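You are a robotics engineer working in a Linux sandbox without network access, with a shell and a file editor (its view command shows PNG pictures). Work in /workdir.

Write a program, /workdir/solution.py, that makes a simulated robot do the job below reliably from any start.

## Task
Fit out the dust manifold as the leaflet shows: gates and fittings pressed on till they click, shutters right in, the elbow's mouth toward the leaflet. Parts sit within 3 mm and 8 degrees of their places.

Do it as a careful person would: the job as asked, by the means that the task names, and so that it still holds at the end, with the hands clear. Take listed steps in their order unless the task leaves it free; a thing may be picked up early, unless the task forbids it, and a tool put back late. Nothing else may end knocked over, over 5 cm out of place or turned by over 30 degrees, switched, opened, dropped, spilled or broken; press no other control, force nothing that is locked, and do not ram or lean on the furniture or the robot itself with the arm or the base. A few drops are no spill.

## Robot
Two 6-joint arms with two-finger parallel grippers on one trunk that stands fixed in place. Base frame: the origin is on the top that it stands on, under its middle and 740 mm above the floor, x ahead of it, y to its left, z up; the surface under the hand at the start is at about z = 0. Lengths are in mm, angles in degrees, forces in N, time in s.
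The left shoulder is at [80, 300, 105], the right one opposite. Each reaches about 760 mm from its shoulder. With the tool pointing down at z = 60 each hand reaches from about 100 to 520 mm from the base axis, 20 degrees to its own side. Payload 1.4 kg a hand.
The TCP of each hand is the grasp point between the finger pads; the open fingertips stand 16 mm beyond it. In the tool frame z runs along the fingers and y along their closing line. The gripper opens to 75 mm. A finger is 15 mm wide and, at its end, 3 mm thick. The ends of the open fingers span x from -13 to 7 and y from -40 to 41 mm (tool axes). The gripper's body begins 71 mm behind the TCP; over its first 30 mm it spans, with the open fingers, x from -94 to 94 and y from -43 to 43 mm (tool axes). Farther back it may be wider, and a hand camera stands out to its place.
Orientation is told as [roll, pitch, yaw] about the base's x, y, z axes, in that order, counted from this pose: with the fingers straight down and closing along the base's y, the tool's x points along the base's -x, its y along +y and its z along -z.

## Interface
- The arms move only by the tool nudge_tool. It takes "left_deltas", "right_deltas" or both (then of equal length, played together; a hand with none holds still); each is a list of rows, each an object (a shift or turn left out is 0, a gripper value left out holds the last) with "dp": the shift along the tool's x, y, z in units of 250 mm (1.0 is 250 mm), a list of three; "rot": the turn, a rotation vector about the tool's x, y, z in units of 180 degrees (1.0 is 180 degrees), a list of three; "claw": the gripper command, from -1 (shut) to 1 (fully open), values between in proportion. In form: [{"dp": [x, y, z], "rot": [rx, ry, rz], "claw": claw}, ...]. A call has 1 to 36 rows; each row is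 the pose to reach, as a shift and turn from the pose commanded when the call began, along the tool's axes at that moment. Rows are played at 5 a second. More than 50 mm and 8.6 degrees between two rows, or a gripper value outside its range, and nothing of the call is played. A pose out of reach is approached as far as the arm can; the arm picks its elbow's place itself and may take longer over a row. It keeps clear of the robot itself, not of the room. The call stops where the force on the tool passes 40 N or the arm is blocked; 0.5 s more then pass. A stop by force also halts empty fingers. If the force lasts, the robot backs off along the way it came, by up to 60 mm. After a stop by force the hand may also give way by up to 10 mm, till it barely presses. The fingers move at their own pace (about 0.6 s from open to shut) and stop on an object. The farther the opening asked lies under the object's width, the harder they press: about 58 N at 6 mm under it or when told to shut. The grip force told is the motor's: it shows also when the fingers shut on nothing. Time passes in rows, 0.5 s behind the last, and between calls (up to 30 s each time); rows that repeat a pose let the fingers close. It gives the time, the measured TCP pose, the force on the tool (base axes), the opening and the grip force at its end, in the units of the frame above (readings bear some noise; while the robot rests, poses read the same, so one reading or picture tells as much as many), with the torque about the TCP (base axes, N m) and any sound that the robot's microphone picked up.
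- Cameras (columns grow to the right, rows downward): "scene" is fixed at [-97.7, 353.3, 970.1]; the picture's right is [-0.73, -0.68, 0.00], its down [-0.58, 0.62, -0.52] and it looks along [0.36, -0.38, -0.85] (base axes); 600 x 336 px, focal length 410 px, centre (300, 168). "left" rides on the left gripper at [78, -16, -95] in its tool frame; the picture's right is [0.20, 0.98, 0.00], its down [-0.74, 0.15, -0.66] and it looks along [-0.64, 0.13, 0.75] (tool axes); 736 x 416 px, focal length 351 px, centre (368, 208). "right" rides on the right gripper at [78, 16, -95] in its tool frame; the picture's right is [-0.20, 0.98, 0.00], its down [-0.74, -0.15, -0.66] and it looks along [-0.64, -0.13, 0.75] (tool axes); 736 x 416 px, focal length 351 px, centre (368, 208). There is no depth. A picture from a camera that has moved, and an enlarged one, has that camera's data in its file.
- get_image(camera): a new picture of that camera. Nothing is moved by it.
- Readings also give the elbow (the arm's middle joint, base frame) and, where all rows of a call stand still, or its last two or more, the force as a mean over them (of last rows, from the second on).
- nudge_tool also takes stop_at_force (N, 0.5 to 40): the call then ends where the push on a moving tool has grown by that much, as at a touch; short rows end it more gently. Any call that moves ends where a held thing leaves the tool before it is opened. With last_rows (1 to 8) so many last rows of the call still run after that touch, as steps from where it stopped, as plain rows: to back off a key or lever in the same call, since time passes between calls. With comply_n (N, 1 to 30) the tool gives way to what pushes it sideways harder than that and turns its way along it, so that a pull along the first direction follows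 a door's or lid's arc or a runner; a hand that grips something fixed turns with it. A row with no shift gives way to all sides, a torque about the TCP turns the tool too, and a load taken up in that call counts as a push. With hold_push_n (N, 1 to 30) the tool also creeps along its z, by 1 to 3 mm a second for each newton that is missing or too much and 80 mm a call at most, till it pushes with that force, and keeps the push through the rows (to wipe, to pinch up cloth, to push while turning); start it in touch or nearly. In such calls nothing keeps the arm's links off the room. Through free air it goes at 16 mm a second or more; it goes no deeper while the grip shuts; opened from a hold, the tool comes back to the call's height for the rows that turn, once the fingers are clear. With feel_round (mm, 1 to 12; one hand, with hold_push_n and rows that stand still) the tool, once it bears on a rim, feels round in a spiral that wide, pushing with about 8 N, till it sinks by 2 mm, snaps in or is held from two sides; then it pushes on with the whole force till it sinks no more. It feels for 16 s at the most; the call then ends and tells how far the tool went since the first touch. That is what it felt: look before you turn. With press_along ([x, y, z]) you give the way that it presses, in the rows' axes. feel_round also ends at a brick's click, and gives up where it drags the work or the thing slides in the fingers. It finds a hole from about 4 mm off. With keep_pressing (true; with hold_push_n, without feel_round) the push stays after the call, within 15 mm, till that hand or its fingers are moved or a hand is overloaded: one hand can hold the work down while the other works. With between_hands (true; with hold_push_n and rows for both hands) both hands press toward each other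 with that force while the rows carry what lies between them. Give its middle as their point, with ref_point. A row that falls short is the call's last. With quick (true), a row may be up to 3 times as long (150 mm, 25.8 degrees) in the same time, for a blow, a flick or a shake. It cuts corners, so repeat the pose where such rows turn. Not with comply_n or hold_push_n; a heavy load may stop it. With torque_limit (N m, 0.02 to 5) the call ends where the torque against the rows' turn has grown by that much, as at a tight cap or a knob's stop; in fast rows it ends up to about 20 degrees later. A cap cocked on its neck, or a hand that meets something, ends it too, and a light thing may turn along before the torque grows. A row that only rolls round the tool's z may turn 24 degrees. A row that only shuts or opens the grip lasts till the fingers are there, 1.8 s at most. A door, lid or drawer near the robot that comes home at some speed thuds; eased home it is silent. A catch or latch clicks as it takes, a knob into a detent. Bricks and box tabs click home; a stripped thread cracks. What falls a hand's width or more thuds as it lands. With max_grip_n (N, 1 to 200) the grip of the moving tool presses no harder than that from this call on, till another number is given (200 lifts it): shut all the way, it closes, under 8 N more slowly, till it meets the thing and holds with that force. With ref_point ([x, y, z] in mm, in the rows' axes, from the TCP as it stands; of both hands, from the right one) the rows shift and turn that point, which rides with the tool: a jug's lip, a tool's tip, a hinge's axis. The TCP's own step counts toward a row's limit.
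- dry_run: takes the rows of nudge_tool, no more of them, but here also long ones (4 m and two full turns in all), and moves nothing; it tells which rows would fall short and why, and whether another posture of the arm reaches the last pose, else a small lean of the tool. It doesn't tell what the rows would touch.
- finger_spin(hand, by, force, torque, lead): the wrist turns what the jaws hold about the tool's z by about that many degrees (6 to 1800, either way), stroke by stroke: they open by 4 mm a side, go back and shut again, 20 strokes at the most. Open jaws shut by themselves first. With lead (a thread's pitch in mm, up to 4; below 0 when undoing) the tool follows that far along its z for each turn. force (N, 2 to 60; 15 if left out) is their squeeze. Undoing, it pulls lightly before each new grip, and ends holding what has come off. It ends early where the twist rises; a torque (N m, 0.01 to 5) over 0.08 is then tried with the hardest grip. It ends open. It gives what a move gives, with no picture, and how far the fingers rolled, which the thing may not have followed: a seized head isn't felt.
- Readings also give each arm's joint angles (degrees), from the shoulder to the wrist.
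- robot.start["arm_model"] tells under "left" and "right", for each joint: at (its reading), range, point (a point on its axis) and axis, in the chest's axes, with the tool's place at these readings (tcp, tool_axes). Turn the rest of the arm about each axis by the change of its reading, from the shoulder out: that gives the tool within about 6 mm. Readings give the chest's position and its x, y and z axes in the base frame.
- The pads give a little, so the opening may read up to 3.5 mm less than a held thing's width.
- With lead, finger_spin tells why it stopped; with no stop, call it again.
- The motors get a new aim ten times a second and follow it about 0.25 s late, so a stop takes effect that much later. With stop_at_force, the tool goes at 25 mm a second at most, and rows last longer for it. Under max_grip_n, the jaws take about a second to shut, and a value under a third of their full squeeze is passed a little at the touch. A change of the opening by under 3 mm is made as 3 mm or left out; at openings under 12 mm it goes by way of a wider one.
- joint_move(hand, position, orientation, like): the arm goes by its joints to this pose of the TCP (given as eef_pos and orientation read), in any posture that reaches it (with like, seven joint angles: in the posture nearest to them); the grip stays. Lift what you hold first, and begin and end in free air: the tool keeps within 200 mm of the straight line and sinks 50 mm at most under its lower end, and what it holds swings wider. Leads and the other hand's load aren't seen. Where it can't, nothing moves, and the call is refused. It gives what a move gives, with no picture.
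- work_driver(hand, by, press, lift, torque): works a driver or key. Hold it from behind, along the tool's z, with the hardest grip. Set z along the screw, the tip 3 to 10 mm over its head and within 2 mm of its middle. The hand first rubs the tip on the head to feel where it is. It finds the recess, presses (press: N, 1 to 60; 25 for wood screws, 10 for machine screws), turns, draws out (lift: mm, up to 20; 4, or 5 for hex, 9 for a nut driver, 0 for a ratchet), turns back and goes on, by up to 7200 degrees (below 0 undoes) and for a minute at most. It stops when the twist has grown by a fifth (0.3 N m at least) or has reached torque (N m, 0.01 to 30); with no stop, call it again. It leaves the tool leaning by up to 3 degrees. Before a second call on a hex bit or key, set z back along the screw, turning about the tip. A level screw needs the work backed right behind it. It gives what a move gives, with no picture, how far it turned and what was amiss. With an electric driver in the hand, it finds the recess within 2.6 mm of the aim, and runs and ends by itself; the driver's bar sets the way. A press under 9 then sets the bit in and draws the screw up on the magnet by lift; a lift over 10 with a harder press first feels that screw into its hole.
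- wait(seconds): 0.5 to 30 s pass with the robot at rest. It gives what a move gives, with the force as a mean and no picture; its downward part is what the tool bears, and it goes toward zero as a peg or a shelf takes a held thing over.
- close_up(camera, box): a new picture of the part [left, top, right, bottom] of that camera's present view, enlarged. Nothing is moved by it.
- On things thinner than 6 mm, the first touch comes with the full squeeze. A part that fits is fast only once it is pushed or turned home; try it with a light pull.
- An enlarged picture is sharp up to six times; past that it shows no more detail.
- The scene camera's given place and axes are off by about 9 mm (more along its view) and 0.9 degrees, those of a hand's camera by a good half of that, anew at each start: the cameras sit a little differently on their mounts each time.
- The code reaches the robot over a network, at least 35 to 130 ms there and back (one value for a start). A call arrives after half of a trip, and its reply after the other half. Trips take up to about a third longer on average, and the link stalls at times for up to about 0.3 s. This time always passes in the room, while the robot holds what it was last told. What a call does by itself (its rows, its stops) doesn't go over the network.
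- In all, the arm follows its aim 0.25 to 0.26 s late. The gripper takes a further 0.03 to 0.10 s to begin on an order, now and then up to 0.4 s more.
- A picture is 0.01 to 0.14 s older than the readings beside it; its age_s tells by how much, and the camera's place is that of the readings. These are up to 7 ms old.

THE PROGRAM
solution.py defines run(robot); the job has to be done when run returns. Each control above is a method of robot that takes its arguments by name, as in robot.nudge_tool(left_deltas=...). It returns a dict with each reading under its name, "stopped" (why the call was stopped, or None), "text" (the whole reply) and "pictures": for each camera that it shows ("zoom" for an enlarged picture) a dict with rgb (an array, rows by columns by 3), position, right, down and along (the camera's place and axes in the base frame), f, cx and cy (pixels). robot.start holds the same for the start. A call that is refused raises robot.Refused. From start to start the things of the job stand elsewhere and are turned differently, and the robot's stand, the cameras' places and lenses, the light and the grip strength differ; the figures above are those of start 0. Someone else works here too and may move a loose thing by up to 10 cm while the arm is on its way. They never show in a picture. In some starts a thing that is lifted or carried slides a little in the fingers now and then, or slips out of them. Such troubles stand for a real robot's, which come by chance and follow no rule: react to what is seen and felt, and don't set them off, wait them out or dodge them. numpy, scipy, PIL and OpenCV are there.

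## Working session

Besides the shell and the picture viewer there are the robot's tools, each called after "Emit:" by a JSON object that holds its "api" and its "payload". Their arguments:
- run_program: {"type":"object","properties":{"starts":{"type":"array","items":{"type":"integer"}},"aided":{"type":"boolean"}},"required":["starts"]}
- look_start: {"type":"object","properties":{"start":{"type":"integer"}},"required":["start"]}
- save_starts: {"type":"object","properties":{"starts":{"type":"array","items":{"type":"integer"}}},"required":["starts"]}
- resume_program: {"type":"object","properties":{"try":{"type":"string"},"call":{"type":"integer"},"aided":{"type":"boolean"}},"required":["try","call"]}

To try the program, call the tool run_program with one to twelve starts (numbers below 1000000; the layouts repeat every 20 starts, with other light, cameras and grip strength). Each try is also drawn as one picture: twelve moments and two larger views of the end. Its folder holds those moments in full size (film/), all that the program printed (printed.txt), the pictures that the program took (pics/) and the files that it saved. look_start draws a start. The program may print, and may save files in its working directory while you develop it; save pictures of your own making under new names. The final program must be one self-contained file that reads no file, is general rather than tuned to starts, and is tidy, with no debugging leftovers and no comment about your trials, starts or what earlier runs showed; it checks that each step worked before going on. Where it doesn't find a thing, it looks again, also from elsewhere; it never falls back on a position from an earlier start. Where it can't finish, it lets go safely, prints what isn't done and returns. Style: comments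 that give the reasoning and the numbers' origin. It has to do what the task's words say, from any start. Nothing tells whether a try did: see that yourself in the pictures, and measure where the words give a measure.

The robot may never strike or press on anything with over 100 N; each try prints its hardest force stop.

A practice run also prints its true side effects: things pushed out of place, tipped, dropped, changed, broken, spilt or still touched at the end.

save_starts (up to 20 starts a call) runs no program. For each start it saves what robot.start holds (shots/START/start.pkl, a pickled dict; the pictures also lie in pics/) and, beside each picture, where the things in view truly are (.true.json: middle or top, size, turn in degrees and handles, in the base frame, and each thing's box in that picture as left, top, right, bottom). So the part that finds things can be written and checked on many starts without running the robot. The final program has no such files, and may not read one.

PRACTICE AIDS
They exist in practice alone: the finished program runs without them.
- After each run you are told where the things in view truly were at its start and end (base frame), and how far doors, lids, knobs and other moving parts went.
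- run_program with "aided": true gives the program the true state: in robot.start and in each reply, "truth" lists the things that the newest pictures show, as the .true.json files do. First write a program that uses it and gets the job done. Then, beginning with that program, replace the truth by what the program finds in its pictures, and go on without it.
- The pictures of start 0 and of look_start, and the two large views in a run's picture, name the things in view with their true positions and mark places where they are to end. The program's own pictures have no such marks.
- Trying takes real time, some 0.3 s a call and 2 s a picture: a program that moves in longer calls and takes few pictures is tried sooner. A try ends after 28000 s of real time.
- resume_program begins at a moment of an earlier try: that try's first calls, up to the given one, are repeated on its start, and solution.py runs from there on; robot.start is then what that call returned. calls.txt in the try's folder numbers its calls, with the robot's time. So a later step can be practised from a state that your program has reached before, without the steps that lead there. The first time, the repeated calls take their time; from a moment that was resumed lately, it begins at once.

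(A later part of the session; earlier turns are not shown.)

```bash
cd /workdir; cat s/40_vision.py s/45_manifold.py s/47_parts.py
```

```text
# ---------------------------------------------------------------------------------------------
# Fitting a mesh to the edges in a picture.

class View:
    """A picture, with the pose of its camera. Blind are the pixels that the gripper covers."""

    def __init__(self, picture, pose):
        self.f, self.centre = picture['f'], np.array([picture['cx'], picture['cy']]) - 0.5
        self.pose = pose
        self.image = cv2.GaussianBlur(picture['rgb'].astype(np.float32), (0, 0), 0.8)
        self.size = np.array(self.image.shape[1::-1])
        self.blind = np.zeros(self.image.shape[:2], np.uint8)

    def pixels(self, c):
        return c[..., :2] / np.maximum(c[..., 2:], 1e-3) * self.f + self.centre

    def project(self, points):
        return self.pixels(apply(inv(self.pose), points))

    def lookup(self, layer, uv):
        i = np.clip(uv + 0.5, 0, self.size - 1).astype(int)
        return layer[i[..., 1], i[..., 0]]

    def shows(self, uv):
        return np.all((uv > 3) & (uv < self.size - 4), axis=-1) & (self.lookup(self.blind, uv) == 0)

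    def on_level(self, uv, z):
        """Where the rays through these pixels meet the level plane at height z."""
        rays = np.c_[(uv - self.centre) / self.f, np.ones(len(uv))] @ self.pose[:3, :3].T
        return self.pose[:3, 3] + rays * ((z - self.pose[2, 3]) / np.minimum(rays[:, 2:], -1e-3))

    def blank(self, skins, pose):
        for corners, faces in skins:
            for triangle in np.round(self.project(apply(pose, corners))).astype(np.int32)[faces]:
                cv2.fillConvexPoly(self.blind, triangle, 1)
        width = 2 * int(round(self.f / 130)) + 1         # about 1 mm at the fingertips
        self.blind = cv2.dilate(self.blind, cv2.getStructuringElement(cv2.MORPH_ELLIPSE, (width, width)))


class Edges:
    """The pieces of a mesh's edges that a view shows; others are (mesh, pose) that may hide them."""

    def __init__(self, view, mesh, pose, others=(), most=500):
        self.view = view
        M = inv(view.pose) @ pose
        sight = unit(inv(M)[:3, 3] - mesh.at)
        one, other = dot(sight, mesh.one_side), dot(sight, mesh.other_side)
        c = apply(M, mesh.at)
        wanted = ((one * other < 0) | (mesh.crease & (one > 0))) & (np.abs(dot(sight, mesh.along)) < 0.93)
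        i = np.flatnonzero(wanted & (c[:, 2] > 20) & view.shows(view.pixels(c)))
        if len(i) > most:
            i = i[np.linspace(0, len(i) - 1, most).astype(int)]
        own = mesh.facing(M)
        hiding = np.concatenate([own] + [m.facing(inv(view.pose) @ P) for m, P in others])
        i = i[~covered(c[i, :2] / c[i, 2:], c[i, 2] - 0.7, hiding)]
        self.at, self.along, c = mesh.at[i], mesh.along[i], c[i]
        # On the outline the thing lies on one side of the edge only; there the normal is made to point outward.
        normal = self.place(pose)[1]
        sides = [covered((c[:, :2] + s * normal) / c[:, 2:], np.full(len(i), 1e6), own) for s in (0.8, -0.8)]
        self.outline = sides[0] != sides[1]
        self.along[sides[0] & self.outline] *= -1

    def place(self, pose):
        """Each piece's pixel, its normal in the picture, and the pixels per mm there."""
        M = inv(self.view.pose) @ pose
        c = apply(M, self.at)
        uv = self.view.pixels(c)
        t = unit(self.view.pixels(c + 0.1 * self.along @ M[:3, :3].T) - uv)
        return uv, np.c_[t[:, 1], -t[:, 0]], self.view.f / c[:, 2]

    def match(self, pose, spread, darker=False):
        """For each piece the offset (pixels) and the weight (0 to 1) of the best edge within about spread mm."""
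        uv, normal, scale = self.place(pose)
        spread = np.maximum(spread * scale, 0.5)
        steps = np.arange(-np.ceil(3 * spread.max()) - 2, np.ceil(3 * spread.max()) + 2.1)
        side = np.c_[-normal[:, 1], normal[:, 0]] * max(1.0, 0.6 * scale.mean())
        profile = 0
        for s in (-1, 0, 1):
            p = ((uv + s * side)[:, None] + steps[:, None] * normal[:, None]).astype(np.float32)
            profile = profile + cv2.remap(self.view.image, p, None, cv2.INTER_LINEAR, borderMode=cv2.BORDER_REPLICATE) / 3
        slope = profile[:, 2:] - profile[:, :-2]
        steep = norm(slope)
        a, b, c = steep[:, :-2], steep[:, 1:-1], steep[:, 2:]
        peak = (b > a) & (b >= c) & ((slope[:, 1:-1].sum(2) > 0) | (not darker))
        where = steps[2:-2] + np.where(peak, 0.5 * (a - c) / np.minimum(a - 2 * b + c, -1e-6), 0)
        # Contrast is taken against the brightness, so that shade matters little; under 3 % it is grain.
        contrast = b / (profile[:, 2:-2].mean(2) + 40)
        weight = (peak & (contrast > 0.03)) * contrast / (contrast + 0.12) * np.exp(-0.5 * (where / spread[:, None]) ** 2)
        best = np.arange(len(uv)), weight.argmax(1)
        return where[best], weight[best], spread

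    def rates(self, pose, pivot):
        """Pixels along each normal per mm of shift and per degree of turn about the pivot."""
        _, normal, scale = self.place(pose)
        points = apply(pose, self.at)
        c = apply(inv(self.view.pose), points)
        g = (np.c_[normal, -dot(normal, c[:, :2]) / c[:, 2]] * scale[:, None]) @ self.view.pose[:3, :3].T
        return np.c_[g, np.radians(np.cross(points - pivot, g))]


class Fit:
    """A mesh's pose, drawn from a guess onto the picture's edges.

    doubt is how far the guess may be off along and about the base's axes. The edges are sought
    within each of the spreads in turn, from coarse to fine, at first mainly along the outline.
    """

    def __init__(self, view, mesh, guess, doubt, spreads, others=(), start=None, most=500):
        self.view, self.pose = view, guess if start is None else start
        self.score = self.outline = self.count = 0
        prior = np.diag(np.asarray(doubt, float) ** -2)
        for spread in spreads:
            self.edges = edges = Edges(view, mesh, self.pose, others, most)
            if len(edges.at) < 12:
                return
            for _ in range(3):
                offset, weight, width = edges.match(self.pose, spread)
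                if spread > 0.9:
                    weight = weight * np.where(edges.outline, 1, 0.35)
                pivot = apply(self.pose, mesh.middle)
                J = edges.rates(self.pose, pivot)
                # Neighbouring pieces share their errors, so each counts as a third of a measurement.
                weighted = J.T * (weight / width ** 2 / 3)
                self.firmness = weighted @ J
                step = np.linalg.solve(self.firmness + prior, weighted @ offset + prior @ between(self.pose, guess, mesh.middle))
                self.pose = twist(step, pivot) @ self.pose
        weight = edges.match(self.pose, 0.4)[1]
        self.count, self.score = len(weight), weight.mean()
        self.outline = weight[edges.outline].sum() / (edges.outline.sum() + 3)


def best_fit(view, mesh, guess, doubt, spreads, others=(), starts=(None,), hops=4):
    """The best of several fits. Rims and chamfers lie side by side, and a single fit may settle on the wrong one."""
    fit = max((Fit(view, mesh, guess, doubt, spreads, others, start) for start in starts), key=lambda f: f.score)
    random = np.random.default_rng(0)
    for _ in range(hops if fit.count else 0):
        # Each hop moves the edges by about 1.5 mm, most of all in ways that the picture leaves loose.
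        pivot = apply(fit.pose, mesh.middle)
        J = fit.edges.rates(fit.pose, pivot) / fit.edges.place(fit.pose)[2][:, None]
        looseness = np.linalg.inv(J.T @ J / len(J) * 6 / 1.5 ** 2 + np.diag(np.asarray(doubt, float) ** -2))
        start = twist(np.linalg.cholesky(looseness) @ random.normal(size=6), pivot) @ fit.pose
        fit = max(fit, Fit(view, mesh, guess, doubt, (1.1, 0.8, 0.55, 0.4), others, start), key=lambda f: f.score)
    return fit


# ---------------------------------------------------------------------------------------------
# Finding the manifold by its four coloured collars, and the leaflet behind it.

HUES = {'red': (0, 12, 0.45), 'yellow': (48, 9, 0.6), 'green': (130, 35, 0.35), 'blue': (218, 25, 0.4)}     # hue, +-, least saturation
COLLARS = np.array([apply(port(colour), (0, 0, 0.6 * RING)) for colour in PORTS])


def collar_blobs(view, colour):
    """The middles of the patches of this colour that are about as large as a collar would be."""
    hue, width, least = HUES[colour]
    h, s, v = cv2.split(cv2.cvtColor(view.image / 255, cv2.COLOR_RGB2HSV))
    mask = (np.abs(wrapped(h - hue)) < width) & (s > least) & (v > 0.08) & (view.blind == 0)
    found = []
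    for outline in cv2.findContours(mask.astype(np.uint8), cv2.RETR_EXTERNAL, cv2.CHAIN_APPROX_NONE)[0]:
        middle, sides, _ = cv2.minAreaRect(outline)
        point = view.on_level(np.array([middle]), COLLARS[0, 2])[0]
        scale = apply(inv(view.pose), point)[2] / view.f
        whole = view.shows(outline[:, 0] + 2 * unit(outline[:, 0] - middle)).mean() > 0.92
        if whole and 34 < max(sides) * scale < 75 and min(sides) * scale > 22:
            found.append((np.array(middle), point))
    return found


def find_manifold(view, mesh):
    """The manifold's fit in a view whose camera may be off by centimetres and degrees, or None."""
    blobs = [collar_blobs(view, colour) for colour in PORTS]
    best, row, guess = 2, None, None
    for i, j in ((0, 3), (0, 2), (1, 3)):
        for (_, a), (_, b) in itertools.product(blobs[i], blobs[j]):
            step = (b - a) / (j - i)
            if abs(norm(step) - PITCH) < 27 and abs(wrapped(heading(step) + 90)) < 30:
                misses = [min(((norm(point - a - (k - i) * step), k, uv) for uv, point in blobs[k]),
                              key=lambda m: m[0], default=(99, k, None)) for k in range(4)]
                merit = sum(1 - miss / 60 for miss, _, _ in misses if miss < 18)
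                if merit > best:
                    best, row = merit, [(k, uv) for miss, k, uv in misses if miss < 18]
                    guess = shift(*(a + (1.5 - i) * step)[:2], 0) @ rz(heading(step) + 90)
    if row is None:
        return None
    which, pixels = [k for k, _ in row], np.array([uv for _, uv in row])
    pivot = apply(guess, COLLARS.mean(0))

    def misfit(change):
        return np.r_[(view.project(apply(twist(change, pivot) @ guess, COLLARS[which])) - pixels).ravel() / 1.5,
                     change / (30, 30, 30, 4, 4, 4)]
    guess = twist(least_squares(misfit, np.zeros(6), loss='soft_l1').x, pivot) @ guess
    # Collars in a row don't tell the roll about that row, so several rolls are tried.
    starts = [guess @ twist(np.array([0, 0, 0, 0, roll, 0.0]), COLLARS.mean(0)) for roll in (0, -3.5, 3.5, -7, 7)]
    return best_fit(view, mesh, guess, (8, 8, 8, 6, 6, 4), (3, 2, 1.4, 1, 0.7, 0.5, 0.4), starts=starts, hops=12)


def find_leaflet(fits):
    """The leaflet's pose in the manifold's frame, from the manifold's fits. It is 420 x 306 mm and leans back."""
    spots = [(0, y, z, 0, np.sign(y), 0) for y in (-210, 210) for z in range(15, 300, 25)]
    spots = np.array(spots + [(0, y, z, 0, 0, np.sign(z - 1)) for z in (0, 306) for y in range(-190, 200, 38)], float)
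    x, y, yaw = (a.ravel() for a in np.meshgrid(range(50, 115, 3), range(-90, 90, 3), range(-5, 6)))
    poses, total = shift(x, y, 0) @ rz(yaw) @ ry(30), 0
    for fit in fits:
        # Paper is brighter than wood and wall, above all in blue.
        view, blue = fit.view, np.log(fit.view.image[..., 2] + 6)
        uv = [view.project(apply(fit.pose @ poses, spots[:, :3] + mm * spots[:, 3:])) for mm in (-3, 3, 7)]
        step = view.lookup(blue, uv[0]) - np.maximum(view.lookup(blue, uv[1]), view.lookup(blue, uv[2]))
        total = total + (np.clip(step, -0.15, 0.15) * view.shows(uv[1])).sum(1)
    return poses[np.argmax(total)]


# ---------------------------------------------------------------------------------------------
# Finding loose parts: first by colour and shape, then by their edges.

class Tints:
    """A view's colours as logarithms, counted from the table's; that cancels the light and the colour cast."""

    def __init__(self, view, table):
        r, g, b = cv2.split(np.log(view.image + 6))
        layers = np.dstack([(r + g + b) / 3, r - g, b - g])
        self.light, red, blue = cv2.split(layers - np.median(view.lookup(layers, table), axis=0))
        # The wood is yellowish, so all that is white, grey or black comes out about 0.2 bluer.
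        plain = (np.abs(blue - red - 0.235) < 0.165) & (blue > -0.02)
        self.masks = {'red': (red > 0.35) & (blue > -0.25), 'orange': (red > 0.35) & (blue < -0.33),
                      'yellow': (np.abs(red - 0.12) < 0.23) & (blue < -0.35), 'green': (red < -0.2) & (blue < -0.08),
                      'blue': (blue - red > 0.42) & (blue > 0.25), 'white': plain, 'steel': plain, 'grey': plain,
                      'black': (plain & (self.light < -0.3)) | ((np.hypot(red, blue) < 0.3) & (self.light < -0.8))}


LIGHTNESS = {'black': (-3, -0.5), 'grey': (-0.95, 0.15), 'white': (-0.3, 2), 'steel': (-0.7, 2)}     # against the table
CELL = 2.5                                      # mm; shapes are compared at this grain


def seeds(view, mask):
    """Pixels that lie deep inside patches of the mask, at least a part's width apart."""
    mask = cv2.morphologyEx(mask.astype(np.uint8), cv2.MORPH_CLOSE, np.ones((5, 5), np.uint8))
    depth, found = cv2.distanceTransform(mask, cv2.DIST_L2, 3), []
    for _ in range(16):
        _, deepest, _, uv = cv2.minMaxLoc(depth)
        if deepest < 5:
            break
        point = view.on_level(np.array([uv], float), 20)[0]
        scale = view.f / max(apply(inv(view.pose), point)[2], 60)
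        cv2.circle(depth, uv, int(max(42 * scale, deepest)), 0, -1)
        if 8 < deepest / scale < 48:
            found.append(np.array(uv, float))
    return found


def shape_matches(view, evidence, uv, kind):
    """(overlap, pose) for each way that the kind can lie near this pixel, the best first.

    evidence is 1 where the picture has the part's colour, -1 where it hasn't, and 0 where that is unknown.
    """
    step = CELL * view.f / apply(inv(view.pose), view.on_level(uv[None], 20)[0])[2]
    patch = cv2.warpAffine(cv2.GaussianBlur(evidence, (0, 0), step / 2.5), np.c_[np.eye(2) * step, uv - 44 * step], (89, 89),
                           flags=cv2.INTER_LINEAR | cv2.WARP_INVERSE_MAP)
    found = []
    for rest in kind.rests:
        height = apply(rest, kind.mesh.middle)[2]
        x, y, _ = view.on_level(uv[None], height)[0]
        for yaw in [0] if kind.is_round and abs(rest[2, 2]) > 0.99 else range(0, 360, 12):
            cells = np.round((view.project(apply(shift(x, y, 0) @ rz(yaw) @ rest, kind.mesh.at)) - uv) / step) + 31
            shape = np.zeros((63, 63), np.uint8)
            shape[tuple(np.clip(cells, 0, 62).astype(int).T[::-1])] = 1
            shape = cv2.morphologyEx(shape, cv2.MORPH_CLOSE, np.ones((3, 3), np.uint8))
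            shape = cv2.dilate(shape, np.ones((3, 3), np.uint8))
            cv2.drawContours(shape, cv2.findContours(shape, cv2.RETR_EXTERNAL, cv2.CHAIN_APPROX_NONE)[0], -1, 1, -1)
            inside, fringe = cv2.erode(shape, np.ones((5, 5), np.uint8)), cv2.dilate(shape, np.ones((3, 3), np.uint8)) - cv2.erode(shape, np.ones((3, 3), np.uint8))
            kernel = (inside / max(inside.sum(), 1) - fringe / fringe.sum()).astype(np.float32) / 2
            _, overlap, _, at = cv2.minMaxLoc(cv2.matchTemplate(patch, kernel, cv2.TM_CCORR))
            there = view.on_level((uv + (np.array(at) - 13) * step)[None], height)[0]
            found.append((overlap, shift(there[0], there[1], 0) @ rz(yaw) @ rest))
    return sorted(found, key=lambda match: -match[0])


def is_alike(kind, A, B, mm, degrees):
    """Whether two poses of a part are nearly the same; a round part may be turned about its axis."""
    change = between(A, B, kind.mesh.middle)
    angle = np.degrees(np.arccos(min(1, A[:3, 2] @ B[:3, 2]))) if kind.is_round else norm(change[3:])
    return norm(change[:3]) < mm and angle < degrees


def identify(view, tints, evidence, uv, kind, colour):
    """The best fit of this kind of part near the pixel, with its merit; None if nothing like it is there."""
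    matches, guesses = shape_matches(view, evidence, uv, kind), []
    for overlap, pose in matches:
        if overlap > max(0.5, matches[0][0] - 0.15) and not any(is_alike(kind, pose, other, 99, 40) for _, other in guesses):
            guesses.append((overlap, pose))
    best, (darkest, lightest) = None, LIGHTNESS.get(colour, (-9, 9))
    for overlap, pose in guesses[:5]:
        corners = view.project(apply(pose, kind.mesh.corners))
        spots = corners + np.linspace(0.3, 1, 8)[:, None, None] * (corners.mean(0) - corners)
        if darkest < np.percentile(view.lookup(tints.light, spots), 60) < lightest:
            fit = best_fit(view, kind.mesh, pose, (5, 5, 2.5, 1.2, 1.2, 10), (3, 2, 1.3, 0.9, 0.6, 0.45), hops=1)
            fit.merit = overlap * (fit.outline + fit.score)
            if fit.count and (best is None or fit.merit > best.merit):
                best = fit
    return best


def slot_lines(view, pose):
    """The contrast of level lines on a gate's side at -x, or None where the view doesn't show that side well."""
    z, y = np.meshgrid(np.arange(SLOT - 6, SLOT + 6, 0.25), np.arange(-20.0, 21))
    uv = view.project(apply(pose, np.c_[np.full(y.size, -30), y.ravel(), z.ravel()])).reshape(y.shape + (2,))
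    shown = view.shows(uv).all(1)
    if shown.sum() < 15 or unit(apply(inv(pose), view.pose[:3, 3]) - (-30, 0, SLOT))[0] > -0.4:
        return None
    profile = np.log(cv2.remap(view.image, uv[shown].astype(np.float32), None, cv2.INTER_LINEAR).max(2).mean(0) + 6)
    return np.ptp(profile - np.polyval(np.polyfit(z[0], profile, 1), z[0]))
```

```bash
cd /workdir; cat s/60_table.py s/70_scout.py
```

```text
# ---------------------------------------------------------------------------------------------
# What stands on the table, and ways for the arms past it.

HOME = np.array([25.0, -15, 85, 75, 0, 0])      # high and drawn in, the hand over the table's near corner
TRUNK = [drum(60, 0, 80), box(-260, 30, -35, 35, 0, 800)]
MANIFOLD = [box(-42, 42, -185, 185, 0, DECK), box(-58.4, 58.4, -185, 185, 0, 8), box(-26, 26, -230, -185, 0, DECK)]
LEAFLET = [box(-3, 150, -214, 214, -80, 310)]
ANY_LEAFLET = placed(shift(72, 0, 0) @ ry(30), [box(0, 130, -285, 285, -60, 335)])      # until it is found
# Round the manifold's part of the bench: the wall, and other people's work to the right and to the left.
SURROUNDINGS = [box(300, 400, -1200, 1200, 0, 900), box(-240, 110, -1200, -495, 0, 22), box(-330, 300, -1200, -665, 0, 300),
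                box(-330, 300, 630, 1200, 0, 30), box(-330, 300, 820, 1200, 0, 300)]
UNSEEN = [box(430, 900, -520, 400, 0, 290), box(0, 900, -700, 700, 0, 70)]         # until the manifold is found
CRUISE, BERTH = 65.0, 18.0                      # least height and clearance on the way from place to place


class Part:
    """A part of the job. Loose, it has a pose, or None while that isn't known; fitted, it has a seat on the manifold."""

    def __init__(self, kind, colour, ports):
        self.kind, self.colour, self.ports = kind, colour, ports        # the ports that it may go to
        self.port, self.seat, self.failed = None, None, []            # failed: grips that didn't come off
        self.forget()

    @property
    def fitted(self):
        return self.seat is not None

    def forget(self):
        self.pose, self.merit = None, 0.0           # the merit tells how well the pictures bear out the pose
        self.facing_known = self.kind.name != 'gate'

    def __str__(self):
        return f'{self.colour} {self.kind.name}'


class Table:
    def __init__(self, arms, calibration, parts):
        self.arms, self.calibration, self.parts = arms, calibration, parts
        self.leaflet, self.random = ANY_LEAFLET, np.random.default_rng(0)

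    @property
    def manifold(self):
        return self.calibration.manifold

    def other(self, arm):
        return self.arms[arm is self.arms[0]]

    def pose_of(self, part):
        return self.manifold @ part.seat if part.fitted else part.pose

    def loose(self):
        return [part for part in self.parts if not part.fitted and all(arm.part is not part for arm in self.arms)]

    def standing(self, without=()):
        there = [part for part in self.parts if part.fitted] + [part for part in self.loose() if part.pose is not None]
        return [part for part in there if part not in without]

    def fixtures(self):
        if not self.calibration.sightings:
            return TRUNK + UNSEEN
        collars = [solid for colour in PORTS for solid in placed(port(colour), [drum(24.7, 0, RING)])]
        return TRUNK + placed(self.manifold, MANIFOLD + collars + self.leaflet + SURROUNDINGS)

    def part_solids(self, without=()):
        return [solid for part in self.standing(without) for solid in placed(self.pose_of(part), part.kind.solids)]

    def solids(self, arm, without=(), parked=False):
        """All that this arm could meet; parked tells that the other arm will have gone home by then."""
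        other = self.other(arm)
        near, far = arm_solids(other.side, home(other) if parked else other.q)
        return self.fixtures() + near + far + self.part_solids(without)

    def gaps(self, arm, qs, hand, solids, floor=0.0):
        """At each of these joint angles, how far the arm and the balls on its hand stay from everything."""
        qs = np.atleast_2d(qs)
        riding = carried(tool_pose(arm.side, qs), hand)
        balls = np.concatenate([riding, arm_balls(arm.side, qs)], axis=1)
        own = [clearance(arm_solids(arm.side, q)[0], r).min() for q, r in zip(qs, riding)]
        balls[..., 3] += max(0, 24 - 8 * self.calibration.count(arm))       # uncalibrated, it may be centimetres off
        return np.min([clearance(solids, balls).min(1), (balls[..., 2] - balls[..., 3]).min(1) - floor, own], axis=0)

    def route(self, arm, goal):
        """Joint angles to pass on the way to goal: up, across and down again. None if there is no way."""
        hand, solids, start = hand_balls(arm), self.solids(arm), arm.q

        def clear(a, b, least, floor=0.0):
            return self.gaps(arm, spaced(arm.side, a, b, 14), hand, solids, floor).min() >= least

        def ways_up(q):
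            # Turning the shoulder alone lifts the hand nearly straight, and never runs the wrist into its stop.
            least = min(self.gaps(arm, q, hand, solids)[0], 8) - 1.5
            radius = max(norm(tool_pose(arm.side, q)[:2, 3] - (60, 300 * arm.side)), 200)
            ups = [q - (0, np.degrees(rise / radius), 0, 0, 0, 0) for rise in (0, 35, 70, 110, 170)]
            return [up for up in ups if arm.margin(up) > -2 and clear(up, up, BERTH, CRUISE - BERTH) and clear(q, up, least)]

        if norm(between(arm.tool, tool_pose(arm.side, goal))[:3]) < 60 and np.abs(goal - start).max() < 25:
            if clear(start, goal, min(self.gaps(arm, [start, goal], hand, solids).min(), 8) - 1.5):
                return [goal]
        leaving, arriving = ways_up(start), ways_up(goal)
        pairs = sorted(((i + j, i, j) for i in range(len(leaving)) for j in range(len(arriving))))
        for _, i, j in pairs:
            if clear(leaving[i], arriving[j], BERTH, CRUISE - BERTH):
                return [leaving[i], arriving[j], goal]
        for _ in range(40 if pairs else 0):
            a, b = leaving[self.random.integers(len(leaving))], arriving[self.random.integers(len(arriving))]
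            via = (a + b) / 2 + self.random.normal((0, -15, -5, 0, 0, 0), (15, 15, 20, 20, 20, 20))
            if arm.margin(via) > 3 and clear(a, via, BERTH, CRUISE - BERTH) and clear(via, b, BERTH, CRUISE - BERTH):
                return [a, via, b, goal]
        return None

    def go(self, arm, goal):
        """Move there if there is a way. The arm halts at each bend, for its lag would cut the corner."""
        route = self.route(arm, goal)
        for q in route or []:
            if norm((q - arm.q) * LEVER) > 4:
                arm.follow([q], learn=False)
        return route is not None

    def lookouts(self, arm, targets, distances, steepest=90, flattest=45, count=2500):
        """Joint angles, drawn at random, that turn the camera to one of the targets from a safe place."""
        def draw(low, high):
            return self.random.uniform(low, high, count)
        at = targets[self.random.integers(len(targets), size=count)]
        # The gripper fills the picture's lower middle, so the target is put 12 degrees over the centre.
        camera = (shift(*at.T) @ rz(draw(-180, 180)) @ ry(90 - draw(flattest, steepest)) @ rx(180) @ rz(draw(-180, 180))
                  @ shift(0, 0, -draw(*distances)) @ rx(-12))
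        tools = camera @ inv(arm.mount)
        qs = joint_angles(arm.side, tools)
        inside = (np.abs(tools[:, 1, 3]) < 580) & (tools[:, 0, 3] > 90) & (tools[:, 2, 3] > CRUISE + 25)
        return qs[inside & (arm.margin(qs) > 4) & (np.abs(qs[:, 4]) < 60)]

    def in_sight(self, arm, qs, points, reach=0.0, solids=None):
        """Which points the camera would show from each of qs, with reach mm of the table round them."""
        cameras = tool_pose(arm.side, qs) @ arm.mount
        lens, seen = arm.lens_now(), True
        for step in [(0, 0, 0)] + [(reach, 0, 0), (-reach, 0, 0), (0, reach, 0), (0, -reach, 0)] * (reach > 0):
            c = apply(inv(cameras), points + step)
            seen = seen & (c[..., 2] > 60) & lens.shows(lens.pixels(c))
        if solids is not None:
            for row, q, camera in zip(seen, qs, cameras):
                row[row] = ~screened(solids + arm_solids(arm.side, q)[0], camera[:3, 3], points[row])
        return seen


def home(arm):
    return HOME * (arm.side, 1, 1, 1, 1, 1)


def hand_balls(arm):
    balls = gripper_balls(arm.side, arm.opening)
    return balls if arm.part is None else np.r_[balls, carried(arm.grip, arm.part.kind.balls)]


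# ---------------------------------------------------------------------------------------------
# Looking round: first for the manifold, which also calibrates the arms, then for the parts.

LEAST_MERIT, SURE_MERIT = 0.4, 0.62     # wood and shadows reach about 0.4, parts in plain view 0.6 to 1.2


def grid(x0, x1, y0, y1, step, z=0.0):
    return np.array([(x, y, z) for x in np.arange(x0, x1 + 1, step) for y in np.arange(y0, y1 + 1, step)])


class Scout(Table):
    def __init__(self, arms, parts):
        super().__init__(arms, Calibration(arms), parts)
        self.mesh, self.sightings = manifold_mesh(), []

    def go_home(self, arm):
        if norm((arm.q - home(arm)) * LEVER) > 40 and not self.go(arm, home(arm)):
            raise Setback(f'the {arm.name} arm finds no way home')

    def go_to_best(self, arm, qs, merits):
        """Move to the best of these joint angles that is clear of everything and has a way to it."""
        self.go_home(self.other(arm))
        hand, solids = hand_balls(arm), self.solids(arm)
        order = [i for i in np.argsort(-merits)[:60] if merits[i] > 0]
        roomy = (qs[i] for i in order if self.gaps(arm, qs[i], hand, solids, CRUISE - BERTH)[0] > BERTH + 12)
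        return any(self.go(arm, q) for q in itertools.islice(roomy, 6))

    def calibrate(self):
        """Show the manifold to each camera from several postures, as unlike each other as can be."""
        places = grid(380, 470, -300, 150, 45)          # where it may stand: ahead, within both arms' reach
        rows = (places[:, None] + COLLARS).reshape(-1, 3)
        untried = np.ones(len(places))
        for arm in self.arms * 6:
            qs = self.lookouts(arm, places, (360, 520), flattest=40)
            whole = self.covers(arm, qs, rows, farthest=580).reshape(len(qs), -1, 4).all(2)
            if self.go_to_best(arm, qs, whole @ untried) and self.sight_manifold(arm):
                break
            untried[self.covers(arm, arm.q[None], rows, farthest=580).reshape(-1, 4).all(1)] *= 0.1
        else:
            raise Hopeless('the manifold was not found')
        for arm in self.arms:
            tried = [s[1] for s in self.calibration.sightings if self.arms[s[0]] is arm] or [home(arm)]
            while self.calibration.count(arm) < 5 and len(tried) < 12:
                collars = apply(self.manifold, COLLARS)
                qs = self.lookouts(arm, collars[1:3], (230, 440), flattest=38, count=5000)
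                qs = qs[self.in_sight(arm, qs, collars, 45, placed(self.manifold, self.leaflet)).all(1)]
                unlike = norm((qs[:, None] - np.array(tried)) * (1, 1, 1, 1, 1, 0.5)).min(1)
                far = norm((tool_pose(arm.side, qs) @ arm.mount)[:, :3, 3] - collars.mean(0))
                if self.go_to_best(arm, qs, unlike / far):
                    self.sight_manifold(arm)
                tried.append(arm.q)
            if self.calibration.count(arm) < 3:
                raise Hopeless(f'the {arm.name} camera could not be calibrated')
        self.leaflet = placed(find_leaflet(self.sightings), LEAFLET)

    def sight_manifold(self, arm):
        fit = find_manifold(arm.look(), self.mesh)
        if fit and fit.score > 0.33:
            self.calibration.add(arm, fit)
            self.sightings.append(fit)
            return True
        return False

    def search(self, wanted):
        """Look over the table, piece by piece, till wanted() is content or all of it has been seen."""
        cells = apply(self.manifold, grid(-480, 240, -480, 560, 40, 15.0))
        cells = cells[clearance(self.fixed_ground(), np.c_[cells, np.zeros(len(cells))]) > 20]
        for _ in range(16):
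            if wanted() or len(cells) < 4:
                break
            offers = []
            for arm in self.arms:
                qs = self.lookouts(arm, cells, (280, 430), flattest=55)
                qs = qs[np.argsort(-self.covers(arm, qs, cells).sum(1))[:60]]
                merits = self.covers(arm, qs, cells, self.solids(arm, self.parts, parked=True)).sum(1)
                offers.append((merits.max(initial=0) * (1 if norm(arm.q - home(arm)) < 10 else 1.5), arm, qs, merits))
            _, arm, qs, merits = max(offers, key=lambda offer: offer[0])
            if self.go_to_best(arm, qs, merits):
                self.notice(arm, arm.look())
                cells = cells[~self.covers(arm, arm.q[None], cells, self.solids(arm, self.parts))[0]]
        return wanted()

    def fixed_ground(self):
        feet = [solid for arm in self.arms for solid in arm_solids(arm.side, home(arm))[0][:2]]
        return self.fixtures() + feet

    def covers(self, arm, qs, cells, solids=None, farthest=520):
        """Which cells the camera would show whole, from near enough and steeply enough to tell the parts."""
        sight = (tool_pose(arm.side, qs) @ arm.mount)[:, None, :3, 3] - cells
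        return self.in_sight(arm, qs, cells, 40, solids) & (norm(sight) < farthest) & (sight[..., 2] > 0.6 * norm(sight))

    def sight_parts(self, arm, view):
        """The loose parts that a picture shows, as (kind, colour, fit), the surest first."""
        loose, eye = self.loose(), view.pose[:3, 3]
        uv = np.dstack(np.meshgrid(*(np.arange(2.0, size, 4) for size in view.size)))
        ground = view.on_level(uv.reshape(-1, 2), 10).reshape(uv.shape[:2] + (3,))
        free = view.shows(uv) & (norm(ground - eye) < 640) & (eye[2] > 0.3 * norm(ground - eye))
        free[free] = ~screened(self.solids(arm, loose) + arm_solids(arm.side, arm.q)[0], eye, ground[free])
        if free.sum() < 400:
            return []
        tints, found = Tints(view, uv[free]), []
        free = cv2.resize(free.astype(np.uint8), view.size.tolist(), interpolation=cv2.INTER_NEAREST) & (view.blind == 0)
        for colour, kind in {part.colour: part.kind for part in loose}.items():
            evidence = (2 * tints.masks[colour].astype(np.float32) - 1) * free
            for seed in seeds(view, evidence > 0):
                fit = identify(view, tints, evidence, seed, kind, colour)
                if fit and fit.merit > LEAST_MERIT:
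                    found.append((kind, colour, fit))
        kept = []
        for kind, colour, fit in sorted(found, key=lambda sight: -sight[2].merit):
            if all(norm(apply(fit.pose, kind.mesh.middle) - apply(f.pose, k.mesh.middle)) > 38 for k, _, f in kept):
                kept.append((kind, colour, fit))
        return kept

    def notice(self, arm, view):
        """Bring the loose parts' poses up to date with a picture. Tells which parts it showed."""
        seen, strangers = [], []
        for kind, colour, fit in self.sight_parts(arm, view):
            same = [part for part in self.loose() if part.colour == colour and part not in seen and part.pose is not None
                    and norm(between(part.pose, fit.pose, kind.mesh.middle)[:3]) < 30]
            if same:
                self.revise(same[0], fit)
                seen.append(same[0])
            else:
                strangers.append((colour, fit))
        for part in self.standing(seen):
            middle = apply(self.pose_of(part), part.kind.mesh.middle)
            if not part.fitted and self.covers(arm, arm.q[None], middle[None], self.solids(arm, [part]))[0, 0]:
                part.merit /= 2
                if part.merit < 0.25:
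                    part.forget()
        for colour, fit in strangers:
            part = min((part for part in self.loose() if part.colour == colour and part not in seen),
                       key=lambda part: part.merit, default=None)
            if part and fit.merit > part.merit:
                part.forget()
                self.revise(part, fit)
                seen.append(part)
        return seen

    def revise(self, part, fit):
        """Take over a new fit of a part, unless it is a poor one that disagrees with a better."""
        pose = fit.pose
        if part.kind.name == 'gate' and part.pose is not None:
            pose = min(pose @ rz(np.array(SQUARE)), key=lambda P: norm(rotvec(P @ inv(part.pose))))
        alike = part.pose is not None and is_alike(part.kind, pose, part.pose, 15, 15)
        if alike or fit.merit > min(part.merit, SURE_MERIT):
            if not alike:
                part.forget()
            part.pose, part.merit = pose if part.facing_known else fit.pose, max(part.merit, fit.merit)

    def inspect(self, part):
        """Look at a gate's sides, low and close, till one of them shows the slot."""
        for quarter in (0, 0, 90, 0, 90):
            middle, offers = apply(part.pose, part.kind.mesh.middle), []
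            for arm in self.arms:
                qs = self.lookouts(arm, middle[None], (170, 420), steepest=55, flattest=22, count=6000)
                qs = qs[self.in_sight(arm, qs, middle[None], 45, self.solids(arm, [part], parked=True))[:, 0]]
                eyes = apply(inv(part.pose @ rz(quarter)), (tool_pose(arm.side, qs) @ arm.mount)[:, :3, 3]) - (0, 0, SLOT)
                merits = np.abs(unit(eyes)[:, 0]) - norm(eyes) / 1000
                offers.append((merits.max(initial=0), arm, qs, merits))
            for _, arm, qs, merits in sorted(offers, key=lambda offer: -offer[0]):
                if self.go_to_best(arm, qs, merits):
                    if part not in self.notice(arm, arm.look()):
                        raise Setback(f'the {part} is not where it was')
                    self.find_slot(part, arm.look(apply(part.pose, part.kind.mesh.middle), 50))
                    break
            if part.facing_known:
                return
        raise Setback(f'the slot of the {part} cannot be made out')

    def find_slot(self, part, view):
        """Set a gate's pose so that its slot is at -x. That is one of its two shorter sides; the other is plain."""
        fits = [best_fit(view, part.kind.mesh, part.pose @ rz(a), (4, 4, 3, 1, 1, 5), (2, 1.3, 0.9, 0.6, 0.4), hops=1) for a in (0, 90)]
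        pose = max(fits, key=lambda fit: fit.outline).pose
        if apply(inv(pose), view.pose[:3, 3])[0] > 0:
            pose = pose @ rz(180)
        lines = slot_lines(view, pose)
        dbg('slot', part, [round(f.outline, 2) for f in fits], lines, view.n)
        if lines is not None:
            part.pose, part.facing_known = pose if lines > 0.11 else pose @ rz(180), True
```

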